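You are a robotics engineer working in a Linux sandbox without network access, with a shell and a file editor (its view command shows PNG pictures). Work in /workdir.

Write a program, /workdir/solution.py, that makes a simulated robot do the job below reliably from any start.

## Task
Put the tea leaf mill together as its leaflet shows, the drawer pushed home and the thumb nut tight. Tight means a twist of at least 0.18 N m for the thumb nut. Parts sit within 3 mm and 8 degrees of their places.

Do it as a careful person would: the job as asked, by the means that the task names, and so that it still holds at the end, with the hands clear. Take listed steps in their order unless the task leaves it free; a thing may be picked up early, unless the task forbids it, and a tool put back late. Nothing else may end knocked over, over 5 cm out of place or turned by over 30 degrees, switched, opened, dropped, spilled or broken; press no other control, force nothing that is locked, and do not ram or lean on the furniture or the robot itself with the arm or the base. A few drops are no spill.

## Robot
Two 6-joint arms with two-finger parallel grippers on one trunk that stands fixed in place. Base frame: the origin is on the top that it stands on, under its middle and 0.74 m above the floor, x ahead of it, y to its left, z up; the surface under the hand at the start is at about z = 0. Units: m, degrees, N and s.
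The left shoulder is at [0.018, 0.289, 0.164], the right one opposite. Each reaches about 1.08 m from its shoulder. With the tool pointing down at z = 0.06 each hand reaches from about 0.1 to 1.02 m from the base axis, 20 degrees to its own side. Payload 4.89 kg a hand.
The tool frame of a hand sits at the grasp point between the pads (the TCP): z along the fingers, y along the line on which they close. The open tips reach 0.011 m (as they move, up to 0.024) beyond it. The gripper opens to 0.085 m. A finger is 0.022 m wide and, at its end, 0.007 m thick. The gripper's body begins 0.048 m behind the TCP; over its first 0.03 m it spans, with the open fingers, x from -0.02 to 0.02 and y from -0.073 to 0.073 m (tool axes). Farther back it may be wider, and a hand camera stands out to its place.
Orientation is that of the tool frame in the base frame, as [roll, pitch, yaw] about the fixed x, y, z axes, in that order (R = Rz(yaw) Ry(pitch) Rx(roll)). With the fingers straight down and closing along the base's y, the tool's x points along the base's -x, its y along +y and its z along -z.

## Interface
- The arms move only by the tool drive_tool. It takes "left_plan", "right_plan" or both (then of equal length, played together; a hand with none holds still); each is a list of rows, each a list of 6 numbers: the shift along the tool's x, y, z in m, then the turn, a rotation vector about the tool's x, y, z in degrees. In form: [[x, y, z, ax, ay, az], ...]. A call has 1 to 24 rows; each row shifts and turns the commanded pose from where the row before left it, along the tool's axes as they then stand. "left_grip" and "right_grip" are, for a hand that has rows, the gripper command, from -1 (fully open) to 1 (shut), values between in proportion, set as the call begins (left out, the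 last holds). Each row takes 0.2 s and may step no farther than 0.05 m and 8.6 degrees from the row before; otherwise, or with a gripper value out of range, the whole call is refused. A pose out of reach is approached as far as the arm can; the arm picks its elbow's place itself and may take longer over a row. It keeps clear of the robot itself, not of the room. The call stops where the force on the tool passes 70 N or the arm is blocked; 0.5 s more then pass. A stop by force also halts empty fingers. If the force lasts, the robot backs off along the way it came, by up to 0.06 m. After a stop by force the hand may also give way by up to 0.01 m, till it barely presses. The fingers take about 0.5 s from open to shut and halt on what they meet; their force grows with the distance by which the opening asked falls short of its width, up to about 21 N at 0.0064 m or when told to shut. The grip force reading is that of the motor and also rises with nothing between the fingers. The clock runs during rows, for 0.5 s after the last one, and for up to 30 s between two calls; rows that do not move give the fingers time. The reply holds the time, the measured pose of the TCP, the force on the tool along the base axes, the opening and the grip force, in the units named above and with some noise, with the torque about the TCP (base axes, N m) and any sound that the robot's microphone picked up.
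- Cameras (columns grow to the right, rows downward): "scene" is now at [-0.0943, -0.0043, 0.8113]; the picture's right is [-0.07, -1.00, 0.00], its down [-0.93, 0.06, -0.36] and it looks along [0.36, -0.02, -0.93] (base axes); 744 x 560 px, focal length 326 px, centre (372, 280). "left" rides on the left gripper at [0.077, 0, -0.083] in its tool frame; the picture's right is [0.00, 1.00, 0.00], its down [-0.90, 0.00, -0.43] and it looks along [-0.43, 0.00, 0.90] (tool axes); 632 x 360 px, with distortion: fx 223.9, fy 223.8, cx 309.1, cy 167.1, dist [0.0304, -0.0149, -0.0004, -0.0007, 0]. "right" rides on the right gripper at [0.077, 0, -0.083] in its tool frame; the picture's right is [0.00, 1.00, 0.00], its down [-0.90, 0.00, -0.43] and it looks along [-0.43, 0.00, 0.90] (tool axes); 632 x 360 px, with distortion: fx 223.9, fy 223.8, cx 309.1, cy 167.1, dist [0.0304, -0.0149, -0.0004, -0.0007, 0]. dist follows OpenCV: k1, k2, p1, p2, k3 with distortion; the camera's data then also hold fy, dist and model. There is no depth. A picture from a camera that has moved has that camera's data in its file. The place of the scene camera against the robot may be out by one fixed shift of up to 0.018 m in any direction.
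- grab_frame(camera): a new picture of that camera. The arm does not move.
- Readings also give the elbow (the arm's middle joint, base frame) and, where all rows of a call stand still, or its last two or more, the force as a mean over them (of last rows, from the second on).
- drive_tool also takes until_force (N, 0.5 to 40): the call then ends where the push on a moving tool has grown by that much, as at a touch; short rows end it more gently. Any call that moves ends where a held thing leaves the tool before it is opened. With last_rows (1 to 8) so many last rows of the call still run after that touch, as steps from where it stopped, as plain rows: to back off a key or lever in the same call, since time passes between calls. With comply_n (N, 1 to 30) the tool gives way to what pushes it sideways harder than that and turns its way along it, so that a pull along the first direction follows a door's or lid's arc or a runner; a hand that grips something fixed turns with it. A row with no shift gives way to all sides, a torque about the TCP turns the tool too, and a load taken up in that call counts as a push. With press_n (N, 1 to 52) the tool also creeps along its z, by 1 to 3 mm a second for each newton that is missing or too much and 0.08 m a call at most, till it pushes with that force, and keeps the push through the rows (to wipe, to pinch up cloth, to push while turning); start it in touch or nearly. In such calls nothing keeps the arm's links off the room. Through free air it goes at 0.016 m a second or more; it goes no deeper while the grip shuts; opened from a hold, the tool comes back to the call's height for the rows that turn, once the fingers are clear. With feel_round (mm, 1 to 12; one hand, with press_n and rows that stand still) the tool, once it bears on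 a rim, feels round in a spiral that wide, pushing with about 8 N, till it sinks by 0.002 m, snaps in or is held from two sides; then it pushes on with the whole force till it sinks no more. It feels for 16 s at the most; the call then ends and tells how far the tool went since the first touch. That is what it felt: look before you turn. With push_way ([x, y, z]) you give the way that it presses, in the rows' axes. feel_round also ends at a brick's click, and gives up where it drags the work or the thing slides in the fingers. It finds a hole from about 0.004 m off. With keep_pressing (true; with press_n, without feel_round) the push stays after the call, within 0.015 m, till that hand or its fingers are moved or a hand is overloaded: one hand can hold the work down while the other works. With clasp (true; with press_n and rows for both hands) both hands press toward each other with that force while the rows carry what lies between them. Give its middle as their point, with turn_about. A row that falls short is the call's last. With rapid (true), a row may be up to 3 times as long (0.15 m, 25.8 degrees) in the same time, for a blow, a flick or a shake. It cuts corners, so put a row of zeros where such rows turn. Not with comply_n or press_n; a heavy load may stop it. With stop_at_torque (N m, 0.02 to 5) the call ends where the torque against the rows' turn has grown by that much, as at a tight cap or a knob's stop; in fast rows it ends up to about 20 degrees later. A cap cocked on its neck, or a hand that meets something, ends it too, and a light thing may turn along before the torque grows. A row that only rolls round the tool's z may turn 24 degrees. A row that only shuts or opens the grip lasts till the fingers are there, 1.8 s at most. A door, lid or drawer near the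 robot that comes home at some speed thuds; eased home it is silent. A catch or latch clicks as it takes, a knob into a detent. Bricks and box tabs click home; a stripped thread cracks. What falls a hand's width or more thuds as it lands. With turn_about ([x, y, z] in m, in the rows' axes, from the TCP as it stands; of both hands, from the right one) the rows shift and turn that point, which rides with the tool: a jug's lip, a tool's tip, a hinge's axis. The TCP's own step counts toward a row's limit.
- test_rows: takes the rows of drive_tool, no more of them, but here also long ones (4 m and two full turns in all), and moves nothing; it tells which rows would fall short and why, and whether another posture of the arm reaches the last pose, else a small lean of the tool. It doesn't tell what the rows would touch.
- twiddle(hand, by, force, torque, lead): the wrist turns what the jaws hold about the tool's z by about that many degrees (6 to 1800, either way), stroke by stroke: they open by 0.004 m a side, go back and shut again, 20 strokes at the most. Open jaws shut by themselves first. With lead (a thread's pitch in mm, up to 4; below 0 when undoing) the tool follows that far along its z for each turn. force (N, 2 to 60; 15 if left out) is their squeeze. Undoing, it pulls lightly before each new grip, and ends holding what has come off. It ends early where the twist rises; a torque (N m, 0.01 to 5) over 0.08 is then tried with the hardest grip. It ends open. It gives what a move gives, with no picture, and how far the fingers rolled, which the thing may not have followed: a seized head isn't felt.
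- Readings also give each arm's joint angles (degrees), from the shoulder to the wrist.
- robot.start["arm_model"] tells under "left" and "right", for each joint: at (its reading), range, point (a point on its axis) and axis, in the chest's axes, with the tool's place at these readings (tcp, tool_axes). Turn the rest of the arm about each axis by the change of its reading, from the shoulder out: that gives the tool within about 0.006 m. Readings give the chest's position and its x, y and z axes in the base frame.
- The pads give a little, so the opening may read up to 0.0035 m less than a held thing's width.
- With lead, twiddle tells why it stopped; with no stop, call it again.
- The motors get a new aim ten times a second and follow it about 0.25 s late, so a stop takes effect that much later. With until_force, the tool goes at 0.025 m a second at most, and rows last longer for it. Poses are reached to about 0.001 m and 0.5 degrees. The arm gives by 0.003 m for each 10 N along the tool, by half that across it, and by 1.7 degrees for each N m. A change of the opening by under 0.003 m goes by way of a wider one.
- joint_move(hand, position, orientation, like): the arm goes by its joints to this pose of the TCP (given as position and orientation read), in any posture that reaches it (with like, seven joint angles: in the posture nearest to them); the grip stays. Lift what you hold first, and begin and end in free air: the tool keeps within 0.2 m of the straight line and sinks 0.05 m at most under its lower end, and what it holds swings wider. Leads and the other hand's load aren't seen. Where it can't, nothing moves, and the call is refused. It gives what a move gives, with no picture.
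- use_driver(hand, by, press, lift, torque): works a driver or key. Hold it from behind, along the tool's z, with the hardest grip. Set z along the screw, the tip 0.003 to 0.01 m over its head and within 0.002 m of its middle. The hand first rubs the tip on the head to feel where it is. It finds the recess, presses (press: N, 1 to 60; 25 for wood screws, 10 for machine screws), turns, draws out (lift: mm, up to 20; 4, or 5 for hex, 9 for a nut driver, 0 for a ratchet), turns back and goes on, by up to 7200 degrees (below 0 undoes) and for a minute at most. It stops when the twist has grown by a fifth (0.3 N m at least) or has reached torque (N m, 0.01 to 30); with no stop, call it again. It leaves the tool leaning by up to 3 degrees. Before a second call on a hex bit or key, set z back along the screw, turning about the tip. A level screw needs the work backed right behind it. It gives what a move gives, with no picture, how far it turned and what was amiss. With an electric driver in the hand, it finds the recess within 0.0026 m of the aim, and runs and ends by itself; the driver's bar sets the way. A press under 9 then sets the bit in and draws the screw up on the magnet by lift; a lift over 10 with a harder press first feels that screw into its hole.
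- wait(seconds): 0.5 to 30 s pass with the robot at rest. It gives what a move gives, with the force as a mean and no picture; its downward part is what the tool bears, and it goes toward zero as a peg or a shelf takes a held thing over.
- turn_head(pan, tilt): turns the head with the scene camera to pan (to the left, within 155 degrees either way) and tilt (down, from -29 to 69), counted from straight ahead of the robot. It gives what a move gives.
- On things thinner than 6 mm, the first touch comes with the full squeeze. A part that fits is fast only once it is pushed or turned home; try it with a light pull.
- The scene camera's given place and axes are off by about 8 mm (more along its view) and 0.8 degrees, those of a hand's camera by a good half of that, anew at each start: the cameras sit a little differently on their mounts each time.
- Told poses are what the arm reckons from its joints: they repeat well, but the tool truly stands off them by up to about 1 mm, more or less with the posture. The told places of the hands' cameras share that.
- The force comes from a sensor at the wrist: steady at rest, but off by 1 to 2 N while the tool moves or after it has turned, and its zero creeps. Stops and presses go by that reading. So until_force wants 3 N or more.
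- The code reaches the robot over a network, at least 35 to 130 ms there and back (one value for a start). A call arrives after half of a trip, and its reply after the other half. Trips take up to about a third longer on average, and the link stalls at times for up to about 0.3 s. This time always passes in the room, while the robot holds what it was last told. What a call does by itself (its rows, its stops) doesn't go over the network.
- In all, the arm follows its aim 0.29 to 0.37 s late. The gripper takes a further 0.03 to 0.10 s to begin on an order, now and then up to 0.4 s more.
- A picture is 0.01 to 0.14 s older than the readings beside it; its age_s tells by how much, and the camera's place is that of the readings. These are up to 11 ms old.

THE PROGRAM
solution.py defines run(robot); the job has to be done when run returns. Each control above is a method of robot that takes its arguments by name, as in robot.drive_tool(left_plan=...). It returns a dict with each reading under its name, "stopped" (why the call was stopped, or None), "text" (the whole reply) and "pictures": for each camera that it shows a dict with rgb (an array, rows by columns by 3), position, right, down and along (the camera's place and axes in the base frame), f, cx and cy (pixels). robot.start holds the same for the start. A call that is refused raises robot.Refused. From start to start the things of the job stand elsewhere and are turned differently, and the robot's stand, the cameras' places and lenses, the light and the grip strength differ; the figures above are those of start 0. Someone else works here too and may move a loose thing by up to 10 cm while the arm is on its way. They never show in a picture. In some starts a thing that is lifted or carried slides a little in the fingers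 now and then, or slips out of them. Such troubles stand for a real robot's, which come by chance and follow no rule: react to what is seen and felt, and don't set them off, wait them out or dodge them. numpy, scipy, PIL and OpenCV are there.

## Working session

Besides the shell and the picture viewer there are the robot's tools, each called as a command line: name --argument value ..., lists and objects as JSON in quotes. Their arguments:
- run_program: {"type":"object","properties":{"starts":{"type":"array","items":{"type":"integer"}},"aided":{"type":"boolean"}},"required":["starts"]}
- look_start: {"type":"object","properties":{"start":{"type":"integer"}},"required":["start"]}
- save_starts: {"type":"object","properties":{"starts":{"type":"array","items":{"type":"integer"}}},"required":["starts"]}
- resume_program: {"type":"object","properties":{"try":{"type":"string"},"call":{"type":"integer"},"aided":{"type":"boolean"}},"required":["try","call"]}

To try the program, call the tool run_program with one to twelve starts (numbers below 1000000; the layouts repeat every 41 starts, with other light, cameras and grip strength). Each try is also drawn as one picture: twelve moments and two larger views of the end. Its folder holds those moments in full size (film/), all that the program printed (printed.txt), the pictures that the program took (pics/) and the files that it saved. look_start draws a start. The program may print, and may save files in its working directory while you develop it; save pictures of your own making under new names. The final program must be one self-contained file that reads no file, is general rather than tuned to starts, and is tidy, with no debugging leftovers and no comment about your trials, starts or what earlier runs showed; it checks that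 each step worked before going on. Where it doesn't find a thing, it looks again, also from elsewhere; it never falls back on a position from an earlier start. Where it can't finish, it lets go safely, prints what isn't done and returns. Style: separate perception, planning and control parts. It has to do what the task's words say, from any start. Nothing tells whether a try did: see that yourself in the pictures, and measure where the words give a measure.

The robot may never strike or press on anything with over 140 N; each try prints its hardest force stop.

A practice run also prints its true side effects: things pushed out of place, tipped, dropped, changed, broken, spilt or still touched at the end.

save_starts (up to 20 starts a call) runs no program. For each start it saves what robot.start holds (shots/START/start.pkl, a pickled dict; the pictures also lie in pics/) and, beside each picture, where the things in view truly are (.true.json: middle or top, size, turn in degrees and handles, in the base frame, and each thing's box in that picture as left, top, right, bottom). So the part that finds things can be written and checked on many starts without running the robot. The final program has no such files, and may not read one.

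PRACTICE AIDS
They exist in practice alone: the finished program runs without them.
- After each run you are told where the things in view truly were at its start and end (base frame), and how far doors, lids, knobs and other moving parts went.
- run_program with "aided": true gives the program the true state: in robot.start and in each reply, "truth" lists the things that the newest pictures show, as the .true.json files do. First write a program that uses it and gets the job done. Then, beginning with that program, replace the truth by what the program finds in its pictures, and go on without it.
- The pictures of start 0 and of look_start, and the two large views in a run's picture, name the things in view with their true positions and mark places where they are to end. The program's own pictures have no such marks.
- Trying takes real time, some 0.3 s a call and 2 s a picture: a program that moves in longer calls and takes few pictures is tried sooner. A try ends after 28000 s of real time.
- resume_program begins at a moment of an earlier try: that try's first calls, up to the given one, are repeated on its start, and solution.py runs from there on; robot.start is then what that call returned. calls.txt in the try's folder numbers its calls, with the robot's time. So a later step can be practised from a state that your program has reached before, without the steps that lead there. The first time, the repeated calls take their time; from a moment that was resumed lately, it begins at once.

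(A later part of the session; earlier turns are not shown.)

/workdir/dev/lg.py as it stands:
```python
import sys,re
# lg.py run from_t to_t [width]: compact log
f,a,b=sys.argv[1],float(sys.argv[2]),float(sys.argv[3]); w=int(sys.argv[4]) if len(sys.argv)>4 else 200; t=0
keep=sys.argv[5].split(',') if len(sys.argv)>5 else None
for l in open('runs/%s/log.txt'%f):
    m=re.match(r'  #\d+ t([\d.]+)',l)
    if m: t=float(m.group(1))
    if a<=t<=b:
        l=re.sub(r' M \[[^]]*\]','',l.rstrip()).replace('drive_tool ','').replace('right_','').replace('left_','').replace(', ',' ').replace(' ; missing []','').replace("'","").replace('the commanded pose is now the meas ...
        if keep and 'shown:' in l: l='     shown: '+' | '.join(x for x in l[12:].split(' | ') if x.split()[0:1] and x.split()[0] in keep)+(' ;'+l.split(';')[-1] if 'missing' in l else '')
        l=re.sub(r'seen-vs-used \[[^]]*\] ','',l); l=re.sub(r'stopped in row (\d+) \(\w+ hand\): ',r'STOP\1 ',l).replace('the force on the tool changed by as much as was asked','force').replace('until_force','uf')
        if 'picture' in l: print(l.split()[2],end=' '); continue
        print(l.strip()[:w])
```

run_program --starts '[19,6,8,22,23,24,25,27,28,29,34,38]' --aided true

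```text
start 19: the program ran to its end; ended at 596 s after 327 calls; force stops 0; side effects: none; picture: runs/037_start19/film.png
truly, at the start (base frame, m): leaf mill base middle [0.364, 0.075, 0.085], turned -90.0 degrees; powder drawer middle [0.28, 0.204, 0.017], turned 111.0 degrees; burr cone middle [0.226, 0.369, 0.013], turned -18.0 degrees; burr ring middle [0.22, 0.064, 0.01], turned 94.0 degrees; copper hopper middle [0.233, -0.257, 0.025], turned 105.0 degrees; hopper lid middle [0.168, -0.348, 0.011], turned -89.0 degrees; mill crank middle [0.133, -0.091, 0.018], turned 153.0 degrees; thumb nut middle [0.291, -0.083, 0.008], turned 87.0 degrees; leaflet middle [0.584, 0.078, 0.133], turned -93.0 degrees
truly, at the end (base frame, m): leaf mill base middle [0.364, 0.074, 0.085], turned -37.0 degrees; powder drawer middle [0.352, 0.057, 0.031], turned -37.0 degrees; burr cone middle [0.365, 0.075, 0.088], turned -12.0 degrees; burr ring middle [0.364, 0.074, 0.085], turned 97.0 degrees; copper hopper middle [0.364, 0.074, 0.106], turned 109.0 degrees; hopper lid middle [0.365, 0.074, 0.136], turned -86.0 degrees; mill crank middle [0.392, 0.051, 0.165], turned -40.0 degrees; thumb nut middle [0.364, 0.074, 0.166], turned 180.0 degrees; leaflet middle [0.584, 0.078, 0.133], turned -93.0 degrees
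[596] end; calls 327 pictures 66 real 1325 s cpu 79 s

start 6: the program ran to its end; ended at 726 s after 387 calls; force stops 0; side effects: none; picture: runs/037_start6/film.png
truly, at the start (base frame, m): leaf mill base middle [0.297, 0.054, 0.085], turned 106.0 degrees; powder drawer middle [0.064, 0.196, 0.017], turned 91.0 degrees; burr cone middle [0.279, 0.243, 0.013], turned 56.0 degrees; burr ring middle [0.065, 0.091, 0.01], turned 7.0 degrees; copper hopper middle [0.277, -0.115, 0.025], turned 144.0 degrees; hopper lid middle [0.142, -0.225, 0.011], turned -124.0 degrees; mill crank middle [0.393, -0.256, 0.018], turned 179.0 degrees; thumb nut middle [0.206, -0.344, 0.008], turned -80.0 degrees; leaflet middle [0.565, 0.026, 0.133], turned -81.0 degrees
truly, at the end (base frame, m): leaf mill base middle [0.301, 0.054, 0.085], turned 156.0 degrees; powder drawer middle [0.309, 0.073, 0.031], turned 156.0 degrees; burr cone middle [0.3, 0.054, 0.088], turned 55.0 degrees; burr ring middle [0.301, 0.054, 0.085], turned 5.0 degrees; copper hopper middle [0.3, 0.054, 0.106], turned 158.0 degrees; hopper lid middle [0.3, 0.053, 0.136], turned -126.0 degrees; mill crank middle [0.268, 0.069, 0.165], turned 154.0 degrees; thumb nut middle [0.301, 0.054, 0.166], turned 29.0 degrees; leaflet middle [0.565, 0.026, 0.133], turned -81.0 degrees
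[130] Setback: the part met something on its way to the mill
[141] Setback: the part met something on its way to the mill
[726] end; calls 387 pictures 70 real 1595 s cpu 68 s

start 8: the program ran to its end; ended at 641 s after 354 calls; force stops 0; side effects: none; picture: runs/037_start8/film.png
truly, at the start (base frame, m): leaf mill base middle [0.155, -0.172, 0.085], turned -101.0 degrees; powder drawer middle [0.417, 0.049, 0.017], turned 47.0 degrees; burr cone middle [0.18, 0.1, 0.013], turned -131.0 degrees; burr ring middle [0.347, 0.21, 0.01], turned 103.0 degrees; copper hopper middle [0.285, -0.334, 0.025], turned -4.0 degrees; hopper lid middle [0.367, -0.472, 0.011], turned 172.0 degrees; mill crank middle [0.333, -0.224, 0.018], turned -119.0 degrees; thumb nut middle [0.195, -0.03, 0.008], turned -46.0 degrees; leaflet middle [0.613, 0.015, 0.133], turned -91.0 degrees
truly, at the end (base frame, m): leaf mill base middle [0.155, -0.172, 0.085], turned -101.0 degrees; powder drawer middle [0.135, -0.168, 0.031], turned -101.0 degrees; burr cone middle [0.154, -0.172, 0.088], turned -130.0 degrees; burr ring middle [0.155, -0.172, 0.085], turned 92.0 degrees; copper hopper middle [0.155, -0.172, 0.106], turned -5.0 degrees; hopper lid middle [0.155, -0.172, 0.136], turned 177.0 degrees; mill crank middle [0.147, -0.208, 0.165], turned -104.0 degrees; thumb nut middle [0.155, -0.172, 0.166], turned 78.0 degrees
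[174] Setback: stopped in row 10 (right hand): the held thing left the tool; the commanded pose is now the measured one
[248] Setback: the fingers missed the burr ring
[269] Setback: the burr ring has moved
[640] end; calls 354 pictures 75 real 1355 s cpu 71 s

start 22: the program ran to its end; ended at 2567 s after 1178 calls; force stops 0; side effects: none; picture: runs/037_start22/film.png
truly, at the start (base frame, m): leaf mill base middle [0.249, -0.004, 0.085], turned 95.0 degrees; powder drawer middle [0.132, 0.203, 0.017], turned -51.0 degrees; burr cone middle [0.328, 0.317, 0.013], turned 11.0 degrees; burr ring middle [0.122, 0.053, 0.01], turned 123.0 degrees; copper hopper middle [0.295, 0.141, 0.025], turned 0.0 degrees; hopper lid middle [0.382, 0.012, 0.011], turned 17.0 degrees; mill crank middle [0.423, -0.144, 0.018], turned 111.0 degrees; thumb nut middle [0.036, -0.103, 0.008], turned 11.0 degrees; leaflet middle [0.602, -0.01, 0.133], turned -89.0 degrees
truly, at the end (base frame, m): leaf mill base middle [0.215, -0.044, 0.085], turned 58.0 degrees; powder drawer middle [0.233, -0.054, 0.031], turned 58.0 degrees; burr ring middle [0.215, -0.044, 0.085], turned 94.0 degrees; copper hopper middle [0.216, -0.045, 0.106], turned 0.0 degrees; hopper lid middle [0.215, -0.044, 0.136], turned 16.0 degrees; mill crank middle [0.238, -0.016, 0.165], turned 50.0 degrees; thumb nut middle [0.215, -0.044, 0.167], turned 123.0 degrees; leaflet middle [0.602, -0.01, 0.133], turned -89.0 degrees
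[126] Setback: the mill has moved
[228] Setback: the part does not come into line with the mill
[250] Setback: the part met something on its way to the mill
[382] Setback: the drawer does not go in
[559] Setback: the burr ring has slipped out of the fingers
[564] Setback: stopped in row 6 (right hand): the held thing left the tool; the commanded pose is now the measured one
[710] Setback: stopped in row 8 (right hand): the held thing left the tool; the commanded pose is now the measured one
[788] Setback: the fingers missed the thumb nut
[1145] Setback: the thumb nut does not get tight
[1427] Setback: the thumb nut does not get tight
[1709] Setback: the thumb nut does not get tight
[1995] Setback: the thumb nut does not get tight
[2278] Setback: the thumb nut does not get tight
[2564] Setback: the thumb nut does not get tight
[2567] Not done: thumb nut
[2567] end; calls 1178 pictures 120 real 5785 s cpu 142 s

start 23: the program ran to its end; ended at 679 s after 382 calls; force stops 0; side effects: none; picture: runs/037_start23/film.png
truly, at the start (base frame, m): leaf mill base middle [0.324, 0.045, 0.085], turned 161.0 degrees; powder drawer middle [0.356, 0.235, 0.017], turned -4.0 degrees; burr cone middle [0.45, 0.166, 0.013], turned 101.0 degrees; burr ring middle [0.095, 0.172, 0.01], turned -59.0 degrees; copper hopper middle [0.413, -0.175, 0.025], turned -34.0 degrees; hopper lid middle [0.269, -0.202, 0.011], turned -137.0 degrees; mill crank middle [0.127, 0.066, 0.018], turned 47.0 degrees; thumb nut middle [0.35, -0.074, 0.008], turned -78.0 degrees; leaflet middle [0.611, 0.031, 0.133], turned -94.0 degrees
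truly, at the end (base frame, m): leaf mill base middle [0.325, 0.046, 0.085], turned 158.0 degrees; powder drawer middle [0.333, 0.065, 0.031], turned 158.0 degrees; burr cone middle [0.325, 0.046, 0.088], turned 96.0 degrees; burr ring middle [0.325, 0.046, 0.085], turned -58.0 degrees; copper hopper middle [0.326, 0.046, 0.106], turned -33.0 degrees; hopper lid middle [0.325, 0.046, 0.136], turned -137.0 degrees; mill crank middle [0.291, 0.06, 0.165], turned 157.0 degrees; thumb nut middle [0.325, 0.046, 0.166], turned -176.0 degrees; leaflet middle [0.611, 0.031, 0.133], turned -94.0 degrees
[370] Setback: stopped in row 11 (right hand): the held thing left the tool; the commanded pose is now the measured one
[409] Setback: the mill crank cannot be reached where it seems to be
[679] end; calls 382 pictures 80 real 1431 s cpu 92 s

start 24: the program ran to its end; ended at 606 s after 334 calls; force stops 0; side effects: none; picture: runs/037_start24/film.png
truly, at the start (base frame, m): leaf mill base middle [0.354, 0.057, 0.085], turned 83.0 degrees; powder drawer middle [0.18, 0.125, 0.017], turned -58.0 degrees; burr cone middle [0.242, 0.294, 0.013], turned 172.0 degrees; burr ring middle [0.198, 0.364, 0.01], turned 13.0 degrees; copper hopper middle [0.149, 0.014, 0.025], turned 150.0 degrees; hopper lid middle [0.097, -0.273, 0.011], turned 122.0 degrees; mill crank middle [0.35, -0.205, 0.018], turned 149.0 degrees; thumb nut middle [0.337, -0.107, 0.008], turned 142.0 degrees; leaflet middle [0.554, -0.032, 0.133], turned -90.0 degrees
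truly, at the end (base frame, m): leaf mill base middle [0.333, 0.082, 0.085], turned 22.0 degrees; powder drawer middle [0.34, 0.063, 0.031], turned 22.0 degrees; burr cone middle [0.333, 0.083, 0.088], turned 159.0 degrees; burr ring middle [0.333, 0.083, 0.085], turned -67.0 degrees; copper hopper middle [0.333, 0.083, 0.106], turned 141.0 degrees; hopper lid middle [0.333, 0.083, 0.136], turned 91.0 degrees; mill crank middle [0.367, 0.095, 0.165], turned 20.0 degrees; thumb nut middle [0.333, 0.082, 0.166], turned 143.0 degrees; leaflet middle [0.554, -0.032, 0.133], turned -90.0 degrees
[606] end; calls 334 pictures 65 real 1331 s cpu 72 s

start 25: the program ran to its end; ended at 999 s after 494 calls; force stops 0; side effects: none; picture: runs/037_start25/film.png
truly, at the start (base frame, m): leaf mill base middle [0.279, -0.124, 0.085], turned 3.0 degrees; powder drawer middle [0.115, 0.198, 0.017], turned -40.0 degrees; burr cone middle [0.465, 0.269, 0.013], turned -141.0 degrees; burr ring middle [0.316, 0.011, 0.01], turned -112.0 degrees; copper hopper middle [0.406, -0.057, 0.025], turned 154.0 degrees; hopper lid middle [0.086, -0.255, 0.011], turned 152.0 degrees; mill crank middle [0.357, 0.146, 0.018], turned 114.0 degrees; thumb nut middle [0.241, -0.24, 0.008], turned -84.0 degrees; leaflet middle [0.566, -0.096, 0.133], turned -92.0 degrees
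truly, at the end (base frame, m): leaf mill base middle [0.289, -0.07, 0.085], turned 16.0 degrees; powder drawer middle [0.295, -0.09, 0.031], turned 16.0 degrees; burr cone middle [0.289, -0.07, 0.088], turned -153.0 degrees; burr ring middle [0.29, -0.07, 0.085], turned -117.0 degrees; copper hopper middle [0.289, -0.07, 0.106], turned 154.0 degrees; hopper lid middle [0.289, -0.07, 0.136], turned 137.0 degrees; mill crank middle [0.324, -0.062, 0.165], turned 13.0 degrees; thumb nut middle [0.289, -0.07, 0.166], turned -59.0 degrees; leaflet middle [0.566, -0.096, 0.133], turned -92.0 degrees
[267] Setback: the burr ring does not go down
[275] Setback: the leaf mill base has moved
[677] Setback: the powder drawer was not home
[691] Setback: the powder drawer was not home
[870] Setback: the drawer does not go in
[892] Setback: the part met something on its way to the mill
[999] end; calls 494 pictures 108 real 2010 s cpu 161 s

start 27: the program ran to its end; ended at 684 s after 341 calls; force stops 0; side effects: none; picture: runs/037_start27/film.png
truly, at the start (base frame, m): leaf mill base middle [0.207, -0.044, 0.085], turned 98.0 degrees; powder drawer middle [0.359, -0.063, 0.017], turned -143.0 degrees; burr cone middle [0.288, 0.289, 0.013], turned 127.0 degrees; burr ring middle [0.344, 0.152, 0.01], turned -51.0 degrees; copper hopper middle [0.26, -0.216, 0.025], turned -22.0 degrees; hopper lid middle [0.266, -0.392, 0.011], turned -178.0 degrees; mill crank middle [0.131, -0.191, 0.018], turned -96.0 degrees; thumb nut middle [0.237, -0.304, 0.008], turned -122.0 degrees; leaflet middle [0.595, -0.134, 0.133], turned -85.0 degrees
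truly, at the end (base frame, m): leaf mill base middle [0.204, -0.046, 0.085], turned 94.0 degrees; powder drawer middle [0.224, -0.044, 0.031], turned 94.0 degrees; burr cone middle [0.204, -0.045, 0.088], turned 105.0 degrees; burr ring middle [0.204, -0.045, 0.085], turned -49.0 degrees; copper hopper middle [0.204, -0.045, 0.106], turned -23.0 degrees; hopper lid middle [0.204, -0.045, 0.136], turned -180.0 degrees; mill crank middle [0.203, -0.009, 0.165], turned 90.0 degrees; thumb nut middle [0.204, -0.046, 0.166], turned -60.0 degrees; leaflet middle [0.595, -0.134, 0.133], turned -85.0 degrees
[683] end; calls 341 pictures 67 real 1490 s cpu 69 s

start 28: the program ran to its end; ended at 649 s after 365 calls; force stops 0; side effects: none; picture: runs/037_start28/film.png
truly, at the start (base frame, m): leaf mill base middle [0.194, -0.153, 0.085], turned -153.0 degrees; powder drawer middle [0.276, 0.07, 0.017], turned -89.0 degrees; burr cone middle [0.039, 0.155, 0.013], turned 76.0 degrees; burr ring middle [0.271, 0.298, 0.01], turned -112.0 degrees; copper hopper middle [0.388, -0.025, 0.025], turned 127.0 degrees; hopper lid middle [0.4, -0.283, 0.011], turned 108.0 degrees; mill crank middle [0.148, -0.001, 0.018], turned 114.0 degrees; thumb nut middle [0.275, -0.328, 0.008], turned 160.0 degrees; leaflet middle [0.598, 0.082, 0.133], turned -98.0 degrees
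truly, at the end (base frame, m): leaf mill base middle [0.195, -0.155, 0.085], turned 157.0 degrees; powder drawer middle [0.204, -0.137, 0.031], turned 157.0 degrees; copper hopper middle [0.196, -0.155, 0.106], turned 127.0 degrees; hopper lid middle [0.196, -0.155, 0.136], turned 104.0 degrees; mill crank middle [0.162, -0.14, 0.165], turned 155.0 degrees; thumb nut middle [0.195, -0.155, 0.166], turned 174.0 degrees; leaflet middle [0.598, 0.082, 0.133], turned -98.0 degrees
[90] Setback: the powder drawer has moved
[430] Setback: the thumb nut is not where it was
[649] end; calls 365 pictures 65 real 1286 s cpu 86 s

start 29: the program ran to its end; ended at 794 s after 406 calls; force stops 0; side effects: none; picture: runs/037_start29/film.png
truly, at the start (base frame, m): leaf mill base middle [0.172, 0.167, 0.085], turned -24.0 degrees; powder drawer middle [0.355, 0.091, 0.017], turned -167.0 degrees; burr cone middle [0.361, 0.272, 0.013], turned -79.0 degrees; burr ring middle [0.371, 0.367, 0.01], turned 171.0 degrees; copper hopper middle [0.207, 0.006, 0.025], turned 168.0 degrees; mill crank middle [0.326, -0.217, 0.018], turned -130.0 degrees; thumb nut middle [0.288, -0.114, 0.008], turned -3.0 degrees; leaflet middle [0.579, -0.018, 0.133], turned -79.0 degrees
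truly, at the end (base frame, m): leaf mill base middle [0.173, 0.167, 0.085], turned 56.0 degrees; powder drawer middle [0.19, 0.155, 0.031], turned 56.0 degrees; copper hopper middle [0.173, 0.167, 0.106], turned 164.0 degrees; hopper lid middle [0.173, 0.167, 0.136], turned 179.0 degrees; mill crank middle [0.195, 0.196, 0.165], turned 52.0 degrees; thumb nut middle [0.173, 0.167, 0.166], turned 10.0 degrees; leaflet middle [0.579, -0.018, 0.133], turned -79.0 degrees
[462] Setback: stopped in row 1 (left hand): the held thing left the tool; the commanded pose is now the measured one
[794] end; calls 406 pictures 71 real 1645 s cpu 96 s

start 34: the program ran to its end; ended at 827 s after 413 calls; force stops 0; side effects: none; picture: runs/037_start34/film.png
truly, at the start (base frame, m): leaf mill base middle [0.239, -0.069, 0.085], turned -148.0 degrees; powder drawer middle [0.441, 0.15, 0.017], turned 149.0 degrees; burr cone middle [0.272, 0.288, 0.013], turned -137.0 degrees; burr ring middle [0.246, 0.095, 0.01], turned -167.0 degrees; copper hopper middle [0.426, -0.388, 0.025], turned -149.0 degrees; hopper lid middle [0.422, 0.008, 0.011], turned -57.0 degrees; mill crank middle [0.319, -0.31, 0.018], turned -3.0 degrees; thumb nut middle [0.227, -0.386, 0.008], turned 53.0 degrees; leaflet middle [0.604, -0.174, 0.133], turned -87.0 degrees
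truly, at the end (base frame, m): leaf mill base middle [0.285, -0.084, 0.085], turned 159.0 degrees; powder drawer middle [0.292, -0.065, 0.031], turned 158.0 degrees; copper hopper middle [0.285, -0.083, 0.106], turned -148.0 degrees; hopper lid middle [0.285, -0.084, 0.136], turned -54.0 degrees; mill crank middle [0.251, -0.07, 0.165], turned 156.0 degrees; thumb nut middle [0.285, -0.084, 0.166], turned 147.0 degrees; leaflet middle [0.604, -0.174, 0.133], turned -87.0 degrees
[106] Setback: the leaf mill base has moved
[826] end; calls 413 pictures 78 real 1752 s cpu 120 s

start 38: the program ran to its end; ended at 764 s after 372 calls; force stops 0; side effects: none; picture: runs/037_start38/film.png
truly, at the start (base frame, m): leaf mill base middle [0.388, -0.063, 0.085], turned 88.0 degrees; powder drawer middle [0.257, 0.101, 0.017], turned 100.0 degrees; burr cone middle [0.31, 0.182, 0.013], turned -158.0 degrees; burr ring middle [0.131, -0.045, 0.01], turned -59.0 degrees; copper hopper middle [0.137, -0.209, 0.025], turned 170.0 degrees; hopper lid middle [0.208, -0.311, 0.011], turned -101.0 degrees; mill crank middle [0.25, -0.179, 0.018], turned -179.0 degrees; thumb nut middle [0.245, -0.246, 0.008], turned -175.0 degrees; leaflet middle [0.61, -0.047, 0.133], turned -87.0 degrees
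truly, at the end (base frame, m): leaf mill base middle [0.391, -0.063, 0.085], turned 167.0 degrees; powder drawer middle [0.395, -0.043, 0.031], turned 167.0 degrees; burr cone middle [0.391, -0.063, 0.088], turned -155.0 degrees; burr ring middle [0.391, -0.063, 0.085], turned -60.0 degrees; copper hopper middle [0.391, -0.063, 0.106], turned 169.0 degrees; hopper lid middle [0.391, -0.062, 0.136], turned -101.0 degrees; mill crank middle [0.356, -0.053, 0.165], turned 164.0 degrees; thumb nut middle [0.391, -0.063, 0.166], turned 35.0 degrees; leaflet middle [0.61, -0.047, 0.133], turned -87.0 degrees
[107] Setback: stopped in row 7 (right hand): the held thing left the tool; the commanded pose is now the measured one
[180] Setback: the powder drawer has moved
[764] end; calls 372 pictures 70 real 1641 s cpu 71 s
```

```bash
cd /workdir && python3 dev/lg.py 037_start22 540 900 230 base,ring,crank,nut,lid,hopper | cut -c1-260 | head -230
```

```text
#293 t540.1 r 9 rows {uf: 5.0} [188.5 120.9 74.4 30.1 -31.9] F [-0.4 -0.1 0.3] o 0.0723
v064 shown: base c0.81 s0.82 v0.8 e[0.8 0.4] y-0.2 | ring c1.00 s0.71 v1.0 e[0.1 -0.0]
#295 t543.5 r 11 rows {uf: 5.0} [165.4 106.8 32.2 30.1 -32.0] F [-0.3 0.0 0.3] o 0.0723
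#296 t545.2 r 3 rows {grip: 1.0} [165.5 106.9 32.4 30.1 -32.0] F [0.0 0.1 -0.2] o 0.0471
v065 load: FIRST s0.71 slip [0.0 0.0 0.0] true-used [-0.4 -0.5 -0.0] tilt 0/0
shown: base c0.91 s0.88 v0.6 e[0.7 -0.2] y-0.1
#299 t549.2 r 12 rows  [198.5 127.0 223.9 30.1 -32.0] F [-0.2 0.4 -1.2] o 0.0471
>> put_on right [205.0 -46.0 107.0 30.0 -32.0] score 0.015 ring
#301 t551.7 r 8 rows  [204.3 -46.4 232.2 30.0 -32.0] F [-0.2 0.1 -0.8] o 0.0471
v066 load:  s0.86 slip [0.0 0.4 1.6] true-used [0.0 -0.1 -0.1] tilt 0/2
shown: base c0.39 s0.93 v0.3 e[0.2 0.3] y0.1 | nut c0.99 s1.00 v1.0 e[0.4 -0.3]
#303 t554.8 r 7 rows {uf: 5.0} [203.7 -46.5 210.8 29.9 -30.4] F [0.0 -0.4 -0.3] o 0.0471
v067 load:  s0.86 slip [0.0 0.4 1.6] true-used [0.1 -0.4 -0.6] tilt 2/0
shown: base c0.52 s0.89 v0.3 e[-0.2 0.4] y-0.0 | nut c0.99 s1.00 v1.0 e[-0.2 0.2]
#305 t558.8 r 23 rows {uf: 12 comply_n: 1.5} [203.2 -46.8 156.6 30.0 -30.7] F [1.6 1.0 -12.8] o 0.0099 STOP13 the held thing left the tool;  {STOP13 the held thing left the tool; }
PRINT Setback: the burr ring has slipped out of the fingers
#306 t560.4 r 15 rows {uf: 12} [202.4 -47.2 172.8 30.2 -30.6] F [-2.1 -2.7 8.3] o 0.0096 STOP5 force; the commanded pose now lies on the rows line as far along as the tool got {STOP5 "force; the commanded pose now lies on the rows
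#307 t561.6 r 12 rows {uf: 12} [202.7 -47.3 175.0 30.1 -30.6] F [-1.0 -2.3 4.0] o 0.0096 STOP3 force; the commanded pose now lies on the rows line as far along as the tool got {STOP3 "force; the commanded pose now lies on the rows
>> seating burr ring
#309 t563.6 r 11 rows  [224.7 -35.3 207.6 55.4 -19.0] F [0.1 -0.2 0.9] o 0.0 STOP6 the held thing left the tool;  {STOP6 the held thing left the tool; }
PRINT Setback: STOP6 the held thing left the tool;
#310 t565.4 r 5 rows {uf: 12} [224.3 -35.5 224.8 55.1 -19.1] F [0.0 -0.3 -0.5] o 0.0
>> seating burr ring
#312 t569.3 r 15 rows  [270.0 -75.6 271.9 158.9 16.3] F [2.1 -1.9 0.1] o 0.0
v068 shown: base c0.51 s0.90 v1.0 e[-0.2 -0.1] y-0.2 | hopper c0.90 s0.80 v1.0 e[-1.0 0.5] | lid c0.95 s1.00 v0.3 e[-0.2 -0.4] | nut c0.99 s0.97 v1.0 e[-0.1 -0.4] ; missing [ring] ; missing [ring]
seat: burr ring out -0.1 true [0.0 0.0 0.0 0.0 0.0 36.0] tilt 0
>> check burr ring
>> seating burr ring
#315 t572.7 r 3 rows  [278.5 -84.7 271.7 148.0 16.0] F [1.7 -1.4 0.0] o 0.0
v069 shown: base c0.54 s0.89 v1.0 e[0.0 -0.0] y-0.0 | hopper c0.89 s0.81 v1.0 e[-0.7 0.6] | lid c0.95 s0.96 v1.0 e[-0.3 -0.5] | nut c0.99 s1.00 v1.0 e[-0.4 -0.2]
seat: burr ring out 0.1 true [0.0 0.0 0.0 0.0 0.0 36.0] tilt 0
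>> take right [294.0 142.0 47.0 150.0 0.0] score 0.015 hopper
#318 t576.1 r 7 rows  [295.2 142.5 226.2 149.9 -0.1] F [1.4 -1.4 0.6] o 0.0
#319 t577.6 r 2 rows {grip: -0.93} [295.2 142.4 226.2 149.9 -0.1] F [1.1 -1.4 0.4] o 0.0825
v070 shown: base c0.69 s0.87 v1.0 e[-0.6 -0.7] y0.4 | hopper c0.83 s0.68 v1.0 e[-0.7 0.3] | lid c0.96 s0.90 v0.4 e[-0.4 0.3] | nut c0.71 s0.98 v1.0 e[-0.9 -1.2]
#321 t583.8 r 24 rows {uf: 5.0} [293.6 140.4 108.0 149.9 -0.1] F [0.1 0.3 0.2] o 0.0825
#322 t585.3 r 4 rows {uf: 5.0} [294.7 141.2 96.8 149.9 -0.1] F [-0.4 -0.2 -0.1] o 0.0825
v071 shown: base c0.74 s0.75 v0.6 e[-0.8 -1.5] y0.6 | hopper c0.88 s0.88 v1.0 e[-0.9 0.3]
#324 t588.6 r 11 rows {uf: 5.0} [294.3 141.8 47.0 149.9 0.3] F [0.1 0.2 0.0] o 0.0825
#325 t590.1 r 3 rows {grip: 1.0} [294.3 141.8 47.2 149.9 0.3] F [-0.2 0.6 0.0] o 0.0573
v072 load: FIRST s0.92 slip [0.0 0.0 0.0] true-used [0.7 0.1 -0.0] tilt 0/0
shown: base c0.64 s0.66 v0.3 e[-2.4 -1.8] y1.7
#328 t594.0 r 11 rows  [293.8 142.0 225.0 149.9 -0.1] F [-0.1 0.1 -1.3] o 0.0573
>> put_on right [214.0 -45.0 128.0 150.0 -0.0] score 0.015 hopper
#330 t596.6 r 8 rows  [259.4 -18.6 267.6 151.4 -0.1] F [-0.1 0.3 -0.8] o 0.0573
#332 t598.2 r 4 rows  [213.6 -45.4 247.1 150.2 -0.1] F [0.2 0.2 -0.9] o 0.0573
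v073 load:  s0.91 slip [0.0 0.0 0.0] true-used [0.4 -0.5 0.1] tilt 0/0
shown: base c0.59 s0.89 v0.7 e[0.1 -0.4] y0.2 | lid c0.95 s0.92 v0.9 e[-0.6 -0.8] | nut c0.96 s0.97 v0.9 e[-0.8 -0.4]
#334 t600.9 r 7 rows {uf: 5.0} [215.6 -43.5 225.5 149.8 0.2] F [-0.5 -0.2 -0.3] o 0.0573
v074 load:  s0.90 slip [0.0 0.0 0.0] true-used [0.4 -0.6 -0.3] tilt 0/0
shown: base c0.59 s0.91 v0.6 e[0.4 -0.3] y0.2 | lid c0.96 s0.89 v0.8 e[-0.4 -0.2] | nut c0.97 s0.97 v1.0 e[-0.3 -0.4]
#336 t606.6 r 21 rows {uf: 12 comply_n: 1.5} [215.4 -44.8 128.2 149.8 -0.2] F [-1.8 -1.3 5.4] o 0.0573
#337 t608.4 r 2 rows {grip: -0.74} [215.5 -44.8 128.2 149.8 -0.1] F [-0.2 -0.2 -0.1] o 0.0744
#339 t610.6 r 7 rows  [215.0 -45.0 244.7 149.8 -0.1] F [0.3 0.0 -1.2] o 0.0744
>> check copper hopper
>> seating copper hopper
#341 t612.3 r 4 rows  [249.8 -65.4 244.1 148.5 16.0] F [0.4 -0.5 -0.8] o 0.0744
v075 shown: base c0.49 s0.88 v1.0 e[-0.1 -0.2] y-0.0 | lid c0.95 s0.87 v0.4 e[-0.3 -0.5] | nut c0.99 s1.00 v1.0 e[-0.7 -0.2]
seat: copper hopper out -0.7 true [-0.3 -1.4 0.0 0.0 0.0 -58.0] tilt 0
>> take right [382.0 12.0 38.0 150.0 0.0] score 0.015 lid
#344 t616.3 r 5 rows  [382.9 11.6 224.1 149.7 -0.1] F [-0.3 -0.1 -0.6] o 0.0744
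#345 t617.6 r 2 rows {grip: -0.11} [382.6 11.3 225.2 149.7 -0.1] F [0.1 0.0 -0.6] o 0.0477
v076 shown: base c0.50 s0.89 v0.6 e[-1.5 -1.0] y-0.0 | lid c0.96 s0.95 v1.0 e[-0.2 -0.7] | crank c0.72 s0.97 v0.8 e[-0.2 -0.7] y0.5
#347 t624.2 r 24 rows {uf: 5.0} [382.5 11.3 107.4 150.2 -0.1] F [0.4 -0.3 0.4] o 0.0477
#348 t626.1 r 6 rows {uf: 5.0} [381.5 10.9 87.7 150.2 -0.1] F [-0.1 0.6 -0.2] o 0.0477
v077 shown: lid c0.93 s0.87 v1.0 e[-0.3 -0.4] | crank c0.78 s0.87 v0.6 e[0.8 0.1] y1.4
#350 t629.5 r 11 rows {uf: 5.0} [381.6 11.9 37.8 149.8 0.2] F [0.1 0.5 0.0] o 0.0477
#351 t631.0 r 3 rows {grip: 1.0} [381.9 12.0 38.1 149.8 0.2] F [-0.3 0.2 0.3] o 0.024
v078 load: FIRST s0.95 slip [0.0 0.0 0.0] true-used [0.2 0.1 -0.4] tilt 0/0
shown: crank c0.75 s0.75 v0.5 e[4.4 2.1] y4.7
#354 t634.8 r 11 rows  [381.4 11.7 224.8 149.8 0.1] F [-0.3 -0.1 -0.8] o 0.024
>> put_on right [213.0 -45.0 163.0 150.0 -0.0] score 0.015 lid
#356 t637.4 r 9 rows  [214.2 -45.7 237.6 149.8 0.1] F [0.1 0.3 -0.4] o 0.024
v079 load:  s0.92 slip [0.0 0.0 0.0] true-used [0.8 -0.3 0.1] tilt 0/0
shown: base c0.52 s0.89 v0.9 e[0.6 -0.5] y0.2 | nut c0.97 s1.00 v1.0 e[-0.2 -0.2]
#358 t640.3 r 7 rows {uf: 5.0} [215.4 -44.5 216.4 150.3 0.1] F [-0.7 -0.2 0.1] o 0.024
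v080 load:  s0.93 slip [0.0 0.0 0.0] true-used [0.6 0.5 0.3] tilt 0/0
shown: base c0.60 s0.89 v0.7 e[0.6 -0.7] y0.2 | nut c0.95 s0.98 v1.0 e[-0.5 -0.5]
#360 t644.6 r 13 rows {uf: 12 comply_n: 1.5} [214.6 -44.4 162.7 149.8 -0.1] F [0.1 0.2 2.1] o 0.024
#361 t645.9 r 2 rows {grip: 0.08} [214.7 -44.2 161.7 149.8 -0.1] F [0.2 0.5 -0.3] o 0.0387
#363 t647.7 r 5 rows  [214.6 -45.3 237.7 149.8 -0.1] F [-0.2 0.1 -0.4] o 0.0387
>> check hopper lid
>> seating hopper lid
#365 t649.4 r 4 rows  [250.5 -65.7 274.3 148.4 15.9] F [0.7 -0.3 -0.6] o 0.0387
v081 shown: base c0.64 s0.87 v1.0 e[0.1 -0.6] y-0.3 | nut c0.99 s1.00 v1.0 e[-0.5 -1.0]
seat: hopper lid out -0.4 true [-0.8 -0.5 0.0 0.0 0.0 -41.0] tilt 0
>> take right [440.0 -176.0 26.0 116.0 0.0] score 0.015 crank
#368 t653.0 r 7 rows  [440.7 -176.6 225.4 115.7 0.0] F [-0.1 0.7 -0.7] o 0.0387
#369 t654.1 r 2 rows {grip: -0.04} [440.7 -176.5 225.4 115.7 -0.1] F [-0.3 0.5 -0.7] o 0.0441
v082 shown: crank c0.79 s0.79 v1.0 e[4.4 1.3] y4.6 | nut c0.93 s0.91 v1.0 e[-1.9 -0.9]
#371 t660.1 r 24 rows {uf: 5.0} [441.3 -176.3 105.1 115.7 -0.1] F [0.3 -0.6 0.2] o 0.0441
#372 t662.4 r 8 rows {uf: 5.0} [440.2 -176.8 76.0 115.2 -0.1] F [-0.3 0.3 -0.1] o 0.0441
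v083 shown: crank c0.77 s0.91 v1.0 e[-0.6 -0.3] y0.4 | nut c0.79 s0.89 v0.8 e[-5.3 0.4]
#374 t666.8 r 12 rows {uf: 5.0} [434.8 -178.2 26.3 111.6 -0.0] F [0.4 -0.3 -0.2] o 0.0441
#375 t668.3 r 3 rows {grip: 1.0} [434.8 -178.3 26.3 111.6 -0.0] F [-0.1 -0.4 -0.1] o 0.0201
v084 load: FIRST s0.84 slip [0.0 0.0 0.0] true-used [0.5 0.6 0.5] tilt 0/0
shown:
#378 t672.0 r 12 rows  [440.1 -177.1 225.1 115.4 0.0] F [0.2 0.4 -1.1] o 0.0201
>> put_on right [215.0 -44.0 173.0 62.0 -0.0] score 0.014 crank
#380 t675.3 r 12 rows  [215.0 -44.6 226.2 62.4 0.1] F [-0.3 0.2 -1.9] o 0.0201
v085 load:  s0.82 slip [-0.1 0.2 -1.5] true-used [0.4 -0.2 -1.6] tilt 0/2
shown: base c0.62 s0.91 v1.0 e[-0.1 -0.8] y0.2 | nut c1.00 s0.97 v0.4 e[-0.2 -0.7]
#382 t678.1 r 7 rows {uf: 5.0} [214.9 -44.6 204.4 62.9 -1.3] F [-0.3 -0.1 -0.1] o 0.0201
v086 load:  s0.79 slip [-0.1 0.2 -1.5] true-used [0.8 -0.2 -0.9] tilt 1/0
shown: base c0.62 s0.90 v0.9 e[-0.2 -0.6] y0.1 | nut c0.98 s1.00 v0.6 e[-0.2 -0.4]
#384 t681.2 r 8 rows {uf: 12 comply_n: 1.5} [214.9 -43.4 174.1 62.4 -1.5] F [-0.4 -1.0 5.8] o 0.0201
#385 t683.0 r 2 rows {grip: 0.15} [214.9 -43.4 174.1 62.4 -1.6] F [0.1 0.2 -0.3] o 0.0363
#387 t684.6 r 4 rows  [215.1 -43.5 223.7 62.4 -1.6] F [0.0 0.1 -0.8] o 0.0363
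>> check mill crank
>> seating mill crank
#389 t687.9 r 12 rows  [266.1 -33.7 303.3 148.2 16.0] F [1.4 -1.4 0.2] o 0.0363
v087 shown: base c0.65 s0.83 v1.0 e[-0.1 -0.1] y0.0 | nut c0.96 s1.00 v1.0 e[-0.6 -0.5]
seat: mill crank out 2.9 true [0.7 0.8 -9.0 0.0 0.0 0.0] tilt 7
>> take right [35.0 -103.0 29.0 120.0 0.0] score 0.014 nut
#392 t691.7 r 8 rows  [35.4 -103.4 225.7 119.8 -0.2] F [0.9 -0.1 0.4] o 0.0363
#393 t693.0 r 2 rows {grip: -0.23} [35.4 -103.3 225.6 119.9 -0.2] F [0.9 -0.3 0.5] o 0.0525
v088 shown: base c0.61 s0.81 v1.0 e[0.5 0.4] y0.4 | nut c0.97 s0.88 v1.0 e[-0.3 0.4]
#395 t699.2 r 24 rows {uf: 5.0} [34.8 -104.1 108.4 119.9 -0.2] F [-0.2 0.1 0.0] o 0.0525
#396 t701.5 r 8 rows {uf: 5.0} [35.7 -102.8 78.0 119.9 0.3] F [0.2 -0.5 0.1] o 0.0525
v089 shown: base c0.78 s0.85 v0.4 e[-1.2 0.1] y0.2 | nut c0.95 s0.90 v1.0 e[-0.6 0.2]
#398 t704.9 r 11 rows {uf: 5.0} [35.9 -102.5 29.3 120.4 -0.2] F [-0.4 0.1 -0.3] o 0.0525
#399 t706.4 r 3 rows {grip: 1.0} [35.9 -102.5 29.4 120.4 -0.2] F [0.1 -0.2 1.1] o 0.0273
v090 load: FIRST s0.98 slip [0.0 0.0 0.0] true-used [0.1 -0.3 0.5] tilt 0/0
shown:
#402 t710.0 r 12 rows  [35.2 -103.6 138.2 119.8 0.2] F [-0.2 0.3 0.1] o 0.0 STOP8 the held thing left the tool;  {STOP8 the held thing left the tool; }
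PRINT Setback: STOP8 the held thing left the tool;
#403 t714.5 r 19 rows {uf: 12} [34.7 -104.2 224.4 119.8 0.4] F [0.1 -0.3 -0.9] o 0.0
>> seek thumb nut
#405 t718.7 r 16 rows  [-9.0 -103.7 256.7 -0.2 1.1] F [-0.9 1.3 -2.8] o 0.0
v091 shown: nut c0.84 s0.96 v1.0 e[-1.5 -0.1 -0.5] TRUE tilt 180 yaw -30 z8 y0
>> inspect thumb nut
#408 t722.0 r 7 rows  [-35.0 -206.5 225.1 37.4 26.3] F [-0.7 1.3 -1.9] o 0.0
v092 shown: base c0.51 s0.69 v0.5 e[-0.4 -0.1] y-0.3 | nut c0.90 s0.90 v1.0 e[-1.1 -1.4 -0.5] TRUE tilt 180 yaw -30 z8 y0
#410 t726.6 r 16 rows {uf: 5.0} [-35.6 -206.6 150.4 37.3 25.5] F [0.0 -0.6 0.7] o 0.0
v093 shown: nut c0.82 s0.89 v1.0 e[-2.0 -2.0 -0.5] TRUE tilt 180 yaw -30 z8 y0
#413 t728.5 r 4 rows  [-36.1 -206.6 225.5 37.5 26.2] F [0.1 -0.1 -0.1] o 0.0
#415 t730.5 r 3 rows  [-14.7 -177.1 267.3 34.9 22.3] F [0.0 -0.2 0.1] o 0.0
#417 t734.7 r 17 rows  [19.5 -196.9 238.6 160.6 15.3] F [1.4 -2.0 1.2] o 0.0
#419 t736.3 r 4 rows  [61.7 -162.0 225.2 177.3 26.2] F [2.0 -2.7 1.1] o 0.0
v094 shown: nut c0.97 s0.90 v1.0 e[1.4 -0.9 -0.5] TRUE tilt 180 yaw -30 z8 y0
#421 t742.1 r 24 rows {uf: 5.0} [62.5 -161.9 109.1 177.3 25.8] F [0.4 -0.1 0.3] o 0.0
#422 t743.0 r 1 rows {uf: 5.0} [61.9 -163.4 108.1 177.3 25.8] F [-0.1 0.0 -0.3] o 0.0
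v095 shown: nut c0.93 s0.86 v1.0 e[2.0 -0.7 -0.5] TRUE tilt 180 yaw -30 z8 y0
#425 t745.3 r 6 rows  [61.8 -162.8 225.0 177.2 26.2] F [0.0 0.1 -0.7] o 0.0
#427 t749.6 r 15 rows  [52.1 -121.4 267.8 73.2 25.4] F [-1.5 1.4 -1.2] o 0.0
#429 t752.0 r 8 rows  [-4.0 -170.8 225.4 17.2 26.1] F [-2.6 3.1 -1.7] o 0.0
v096 shown: base c0.67 s0.82 v0.7 e[0.4 0.2] y0.3 | nut c0.96 s0.94 v1.0 e[-1.2 -0.7 -0.5] TRUE tilt 180 yaw -30 z8 y0
#431 t757.8 r 24 rows {uf: 5.0} [-4.2 -170.6 109.8 17.1 26.1] F [0.1 -0.2 0.1] o 0.0
#432 t758.8 r 1 rows {uf: 5.0} [-4.0 -170.5 107.8 17.2 26.1] F [0.1 0.1 0.2] o 0.0
v097 shown: nut c0.84 s0.88 v1.0 e[-2.2 -1.3 -0.5] TRUE tilt 180 yaw -30 z8 y0
#435 t761.1 r 6 rows  [-4.1 -169.4 225.4 17.2 26.0] F [0.2 -0.1 -0.7] o 0.0
ATTITUDE (nut(X180) [27.7 -159.6 0.0 0.0 0.0 0.9]) true [0.028 -0.159 0.008] tilt 180 yaw -30.0
>> take right [45.0 -160.0 22.0 -0.0 -65.0] score 0.000 nut(X80)
#437 t766.4 r 13 rows  [108.4 -159.4 224.3 0.1 -65.2] F [0.1 -0.4 -1.0] o 0.0
#438 t767.9 r 2 rows {grip: -0.23} [108.3 -159.5 224.3 0.1 -65.2] F [0.1 -0.5 -0.8] o 0.0525
v098 shown:
#440 t773.7 r 24 rows {uf: 5.0} [110.1 -159.0 106.4 0.1 -64.9] F [0.3 -0.8 0.5] o 0.0525
#441 t777.8 r 17 rows {uf: 5.0} [90.9 -158.7 43.2 0.2 -64.9] F [0.2 0.9 -0.5] o 0.0525
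v099 shown:
#443 t781.1 r 11 rows {uf: 5.0} [46.1 -159.3 22.3 0.2 -64.9] F [0.2 -0.5 0.5] o 0.0525
#444 t782.6 r 3 rows {grip: 1.0} [47.0 -159.6 23.5 -0.3 -65.3] F [0.2 -1.0 6.1] o 0.0243
#445 t784.3 r 2 rows {grip: -0.23} [47.0 -159.6 23.5 -0.3 -65.3] F [-0.2 -0.3 -0.1] o 0.0525
#446 t787.7 r 13 rows {uf: 12} [97.5 -159.4 45.9 -0.3 -65.0] F [-0.1 0.0 0.1] o 0.0525
PRINT Setback: the fingers missed the thumb nut
#447 t793.2 r 24 rows {uf: 12} [98.0 -159.0 165.0 -0.3 -65.1] F [0.5 0.4 -0.2] o 0.0525
#448 t796.6 r 13 rows {uf: 12} [97.5 -159.3 225.1 -0.3 -65.1] F [0.1 -0.2 -0.1] o 0.0525
>> inspect thumb nut
#450 t801.4 r 19 rows  [35.0 -171.9 225.0 117.1 13.8] F [1.7 -1.5 2.2] o 0.0525
v100 shown: base c0.63 s0.75 v1.0 e[0.6 0.8] y-0.7 | nut c0.93 s0.89 v1.0 e[0.5 -0.9 -0.5] TRUE tilt 180 yaw -29 z8 y0
#452 t809.0 r 24 rows {uf: 5.0} [36.0 -172.5 113.7 116.7 14.0] F [-0.5 -0.1 0.7] o 0.0525
v101 shown: base c0.69 s0.78 v0.6 e[0.5 0.8] y-0.4 | nut c0.92 s0.92 v1.0 e[1.0 -1.3 -0.5] TRUE tilt 180 yaw -29 z8 y0
#455 t811.5 r 6 rows  [35.1 -172.5 224.7 116.7 14.0] F [0.0 -0.1 -0.1] o 0.0525
#457 t814.2 r 9 rows  [58.7 -162.3 224.8 176.8 25.8] F [0.2 -1.1 0.3] o 0.0525
v102 shown: nut c0.97 s0.89 v1.0 e[1.9 -0.2 -0.5] TRUE tilt 180 yaw -29 z8 y0
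#459 t820.0 r 24 rows {uf: 5.0} [58.2 -162.0 110.2 176.8 25.9] F [0.2 -0.1 0.7] o 0.0525
#460 t820.9 r 1 rows {uf: 5.0} [58.4 -162.1 108.0 176.7 26.4] F [0.2 0.0 -0.2] o 0.0525
v103 shown: nut c0.93 s0.89 v1.0 e[2.7 -0.3 -0.5] TRUE tilt 180 yaw -29 z8 y1
#463 t823.3 r 6 rows  [58.9 -162.8 224.8 176.6 25.9] F [0.0 0.2 -0.6] o 0.0525
#465 t827.4 r 15 rows  [46.2 -120.6 268.3 72.7 25.4] F [-1.1 1.1 -1.1] o 0.0525
#467 t829.8 r 8 rows  [-9.2 -169.7 224.9 16.8 26.2] F [-2.3 3.0 -2.0] o 0.0525
v104 shown: base c0.58 s0.80 v0.9 e[0.6 -0.0] y-0.1 | nut c0.95 s0.95 v1.0 e[-0.8 -0.6 -0.5] TRUE tilt 180 yaw -29 z8 y1
#469 t837.0 r 24 rows {uf: 5.0} [-10.4 -170.3 108.5 16.9 26.2] F [-0.6 -0.5 0.5] o 0.0525
#470 t838.0 r 1 rows {uf: 5.0} [-9.2 -170.3 108.6 16.8 25.6] F [0.0 0.3 -0.2] o 0.0525
v105 shown: base c0.72 s0.77 v0.5 e[4.3 1.4] y-2.4 | nut c0.83 s0.85 v1.0 e[-1.8 -1.3 -0.5] TRUE tilt 180 yaw -29 z8 y1
#473 t840.3 r 6 rows  [-9.9 -169.8 225.0 16.6 26.1] F [-0.2 0.2 -0.7] o 0.0525
ATTITUDE (nut [22.5 -159.6 0.0 0.0 0.0 0.7]) true [0.022 -0.159 0.008] tilt 180 yaw -29.0
>> take right [22.0 -160.0 29.0 15.0 0.0] score 0.011 nut
#475 t843.9 r 5 rows  [22.1 -159.3 225.5 15.0 0.3] F [-0.3 -0.1 -0.6] o 0.0525
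#476 t845.1 r 2 rows {grip: -0.23} [22.1 -159.4 225.5 15.0 0.3] F [-0.6 0.2 -0.1] o 0.0525
v106 shown: base c0.51 s0.86 v0.7 e[0.6 -0.1] y0.1 | nut c0.96 s0.97 v1.0 e[-1.2 -0.1 -0.5] TRUE tilt 180 yaw -29 z8 y1
#478 t851.5 r 24 rows {uf: 5.0} [20.1 -160.1 107.3 15.0 -0.2] F [0.4 -0.3 -0.2] o 0.0525
#479 t853.9 r 8 rows {uf: 5.0} [20.3 -159.1 78.9 15.1 -0.2] F [0.1 0.0 0.0] o 0.0525
v107 shown: nut c0.95 s0.96 v1.0 e[-0.4 -0.5 -0.5] TRUE tilt 180 yaw -29 z8 y1
#481 t857.3 r 12 rows {uf: 5.0} [22.5 -160.0 27.9 15.0 0.2] F [0.2 -0.1 -0.1] o 0.0525
#482 t858.8 r 3 rows {grip: 1.0} [22.6 -160.0 28.0 15.0 0.2] F [0.1 -0.3 0.1] o 0.0273
v108 load: FIRST s0.96 slip [0.0 0.0 0.0] true-used [0.1 0.2 0.5] tilt 180/0
shown:
#485 t862.5 r 12 rows  [21.4 -160.1 226.3 15.0 0.2] F [0.3 0.0 -1.2] o 0.0267
>> put_on right [215.0 -44.0 186.0 -102.0 -0.0] score 0.013 nut
#487 t868.2 r 24 rows  [215.9 -43.2 222.8 197.9 0.2] F [1.4 -1.6 0.7] o 0.0267
v109 load:  s0.89 slip [-0.0 -2.0 -0.4] true-used [-0.6 0.1 -0.3] tilt 180/1
shown: base c0.65 s0.74 v0.9 e[0.0 -0.5] y0.3
#489 t871.5 r 5 rows {uf: 5.0} [214.1 -44.9 208.3 198.3 -0.2] F [0.3 0.1 0.0] o 0.0267
v110 load:  s0.88 slip [-0.0 -2.0 -0.4] true-used [0.1 -0.4 0.2] tilt 179/0
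shown: base c0.66 s0.72 v0.9 e[-0.4 -0.6] y0.2
#491 t874.7 r 5 rows {uf: 5 comply_n: 1.5} [214.1 -44.7 193.5 198.3 -0.7] F [0.1 0.0 -0.8] o 0.0267
>> tighten
#492 t877.6 r 17 rows {stop_at_torque: 0.1} [214.3 -44.4 192.2 41.7 0.4] F [-0.9 1.4 -2.2] o 0.0267 STOP10 the torque grew by the amount asked;  {STOP10 the torque grew by the amount asked; }
#493 t885.1 twiddle r 0 rows {by: 90 force: 15 torque: 0.25 lead: 1.25} [214.5 -44.4 191.8 -48.3 0.1] F [-2.4 2.2 -3.3] o 0.0411  {fingers rolled: 90.0 strokes: 2}
TEXT t: 885.1 | fingers rolled: 90.0 | strokes: 2
#494 t886.2 r 2 rows {grip: -0.04} [214.5 -44.4 191.8 -48.3 0.1] F [-2.6 2.4 -3.3] o 0.0444
#495 t889.8 r 14 rows  [214.5 -44.2 191.8 198.5 -0.3] F [-0.2 0.3 -0.4] o 0.0444
#497 t891.0 r 2 rows  [214.8 -45.1 187.7 198.4 -0.3] F [-0.1 0.1 -0.2] o 0.0444
#498 t892.5 r 3 rows {grip: 1.0} [214.7 -44.8 188.0 197.9 -0.3] F [-0.2 0.8 0.4] o 0.0273
#499 t895.1 r 16 rows {stop_at_torque: 0.1} [215.2 -44.4 187.2 55.3 0.1] F [-0.5 1.6 -0.9] o 0.0273 STOP9 the torque grew by the amount asked;  {STOP9 the torque grew by the amount asked; }
```

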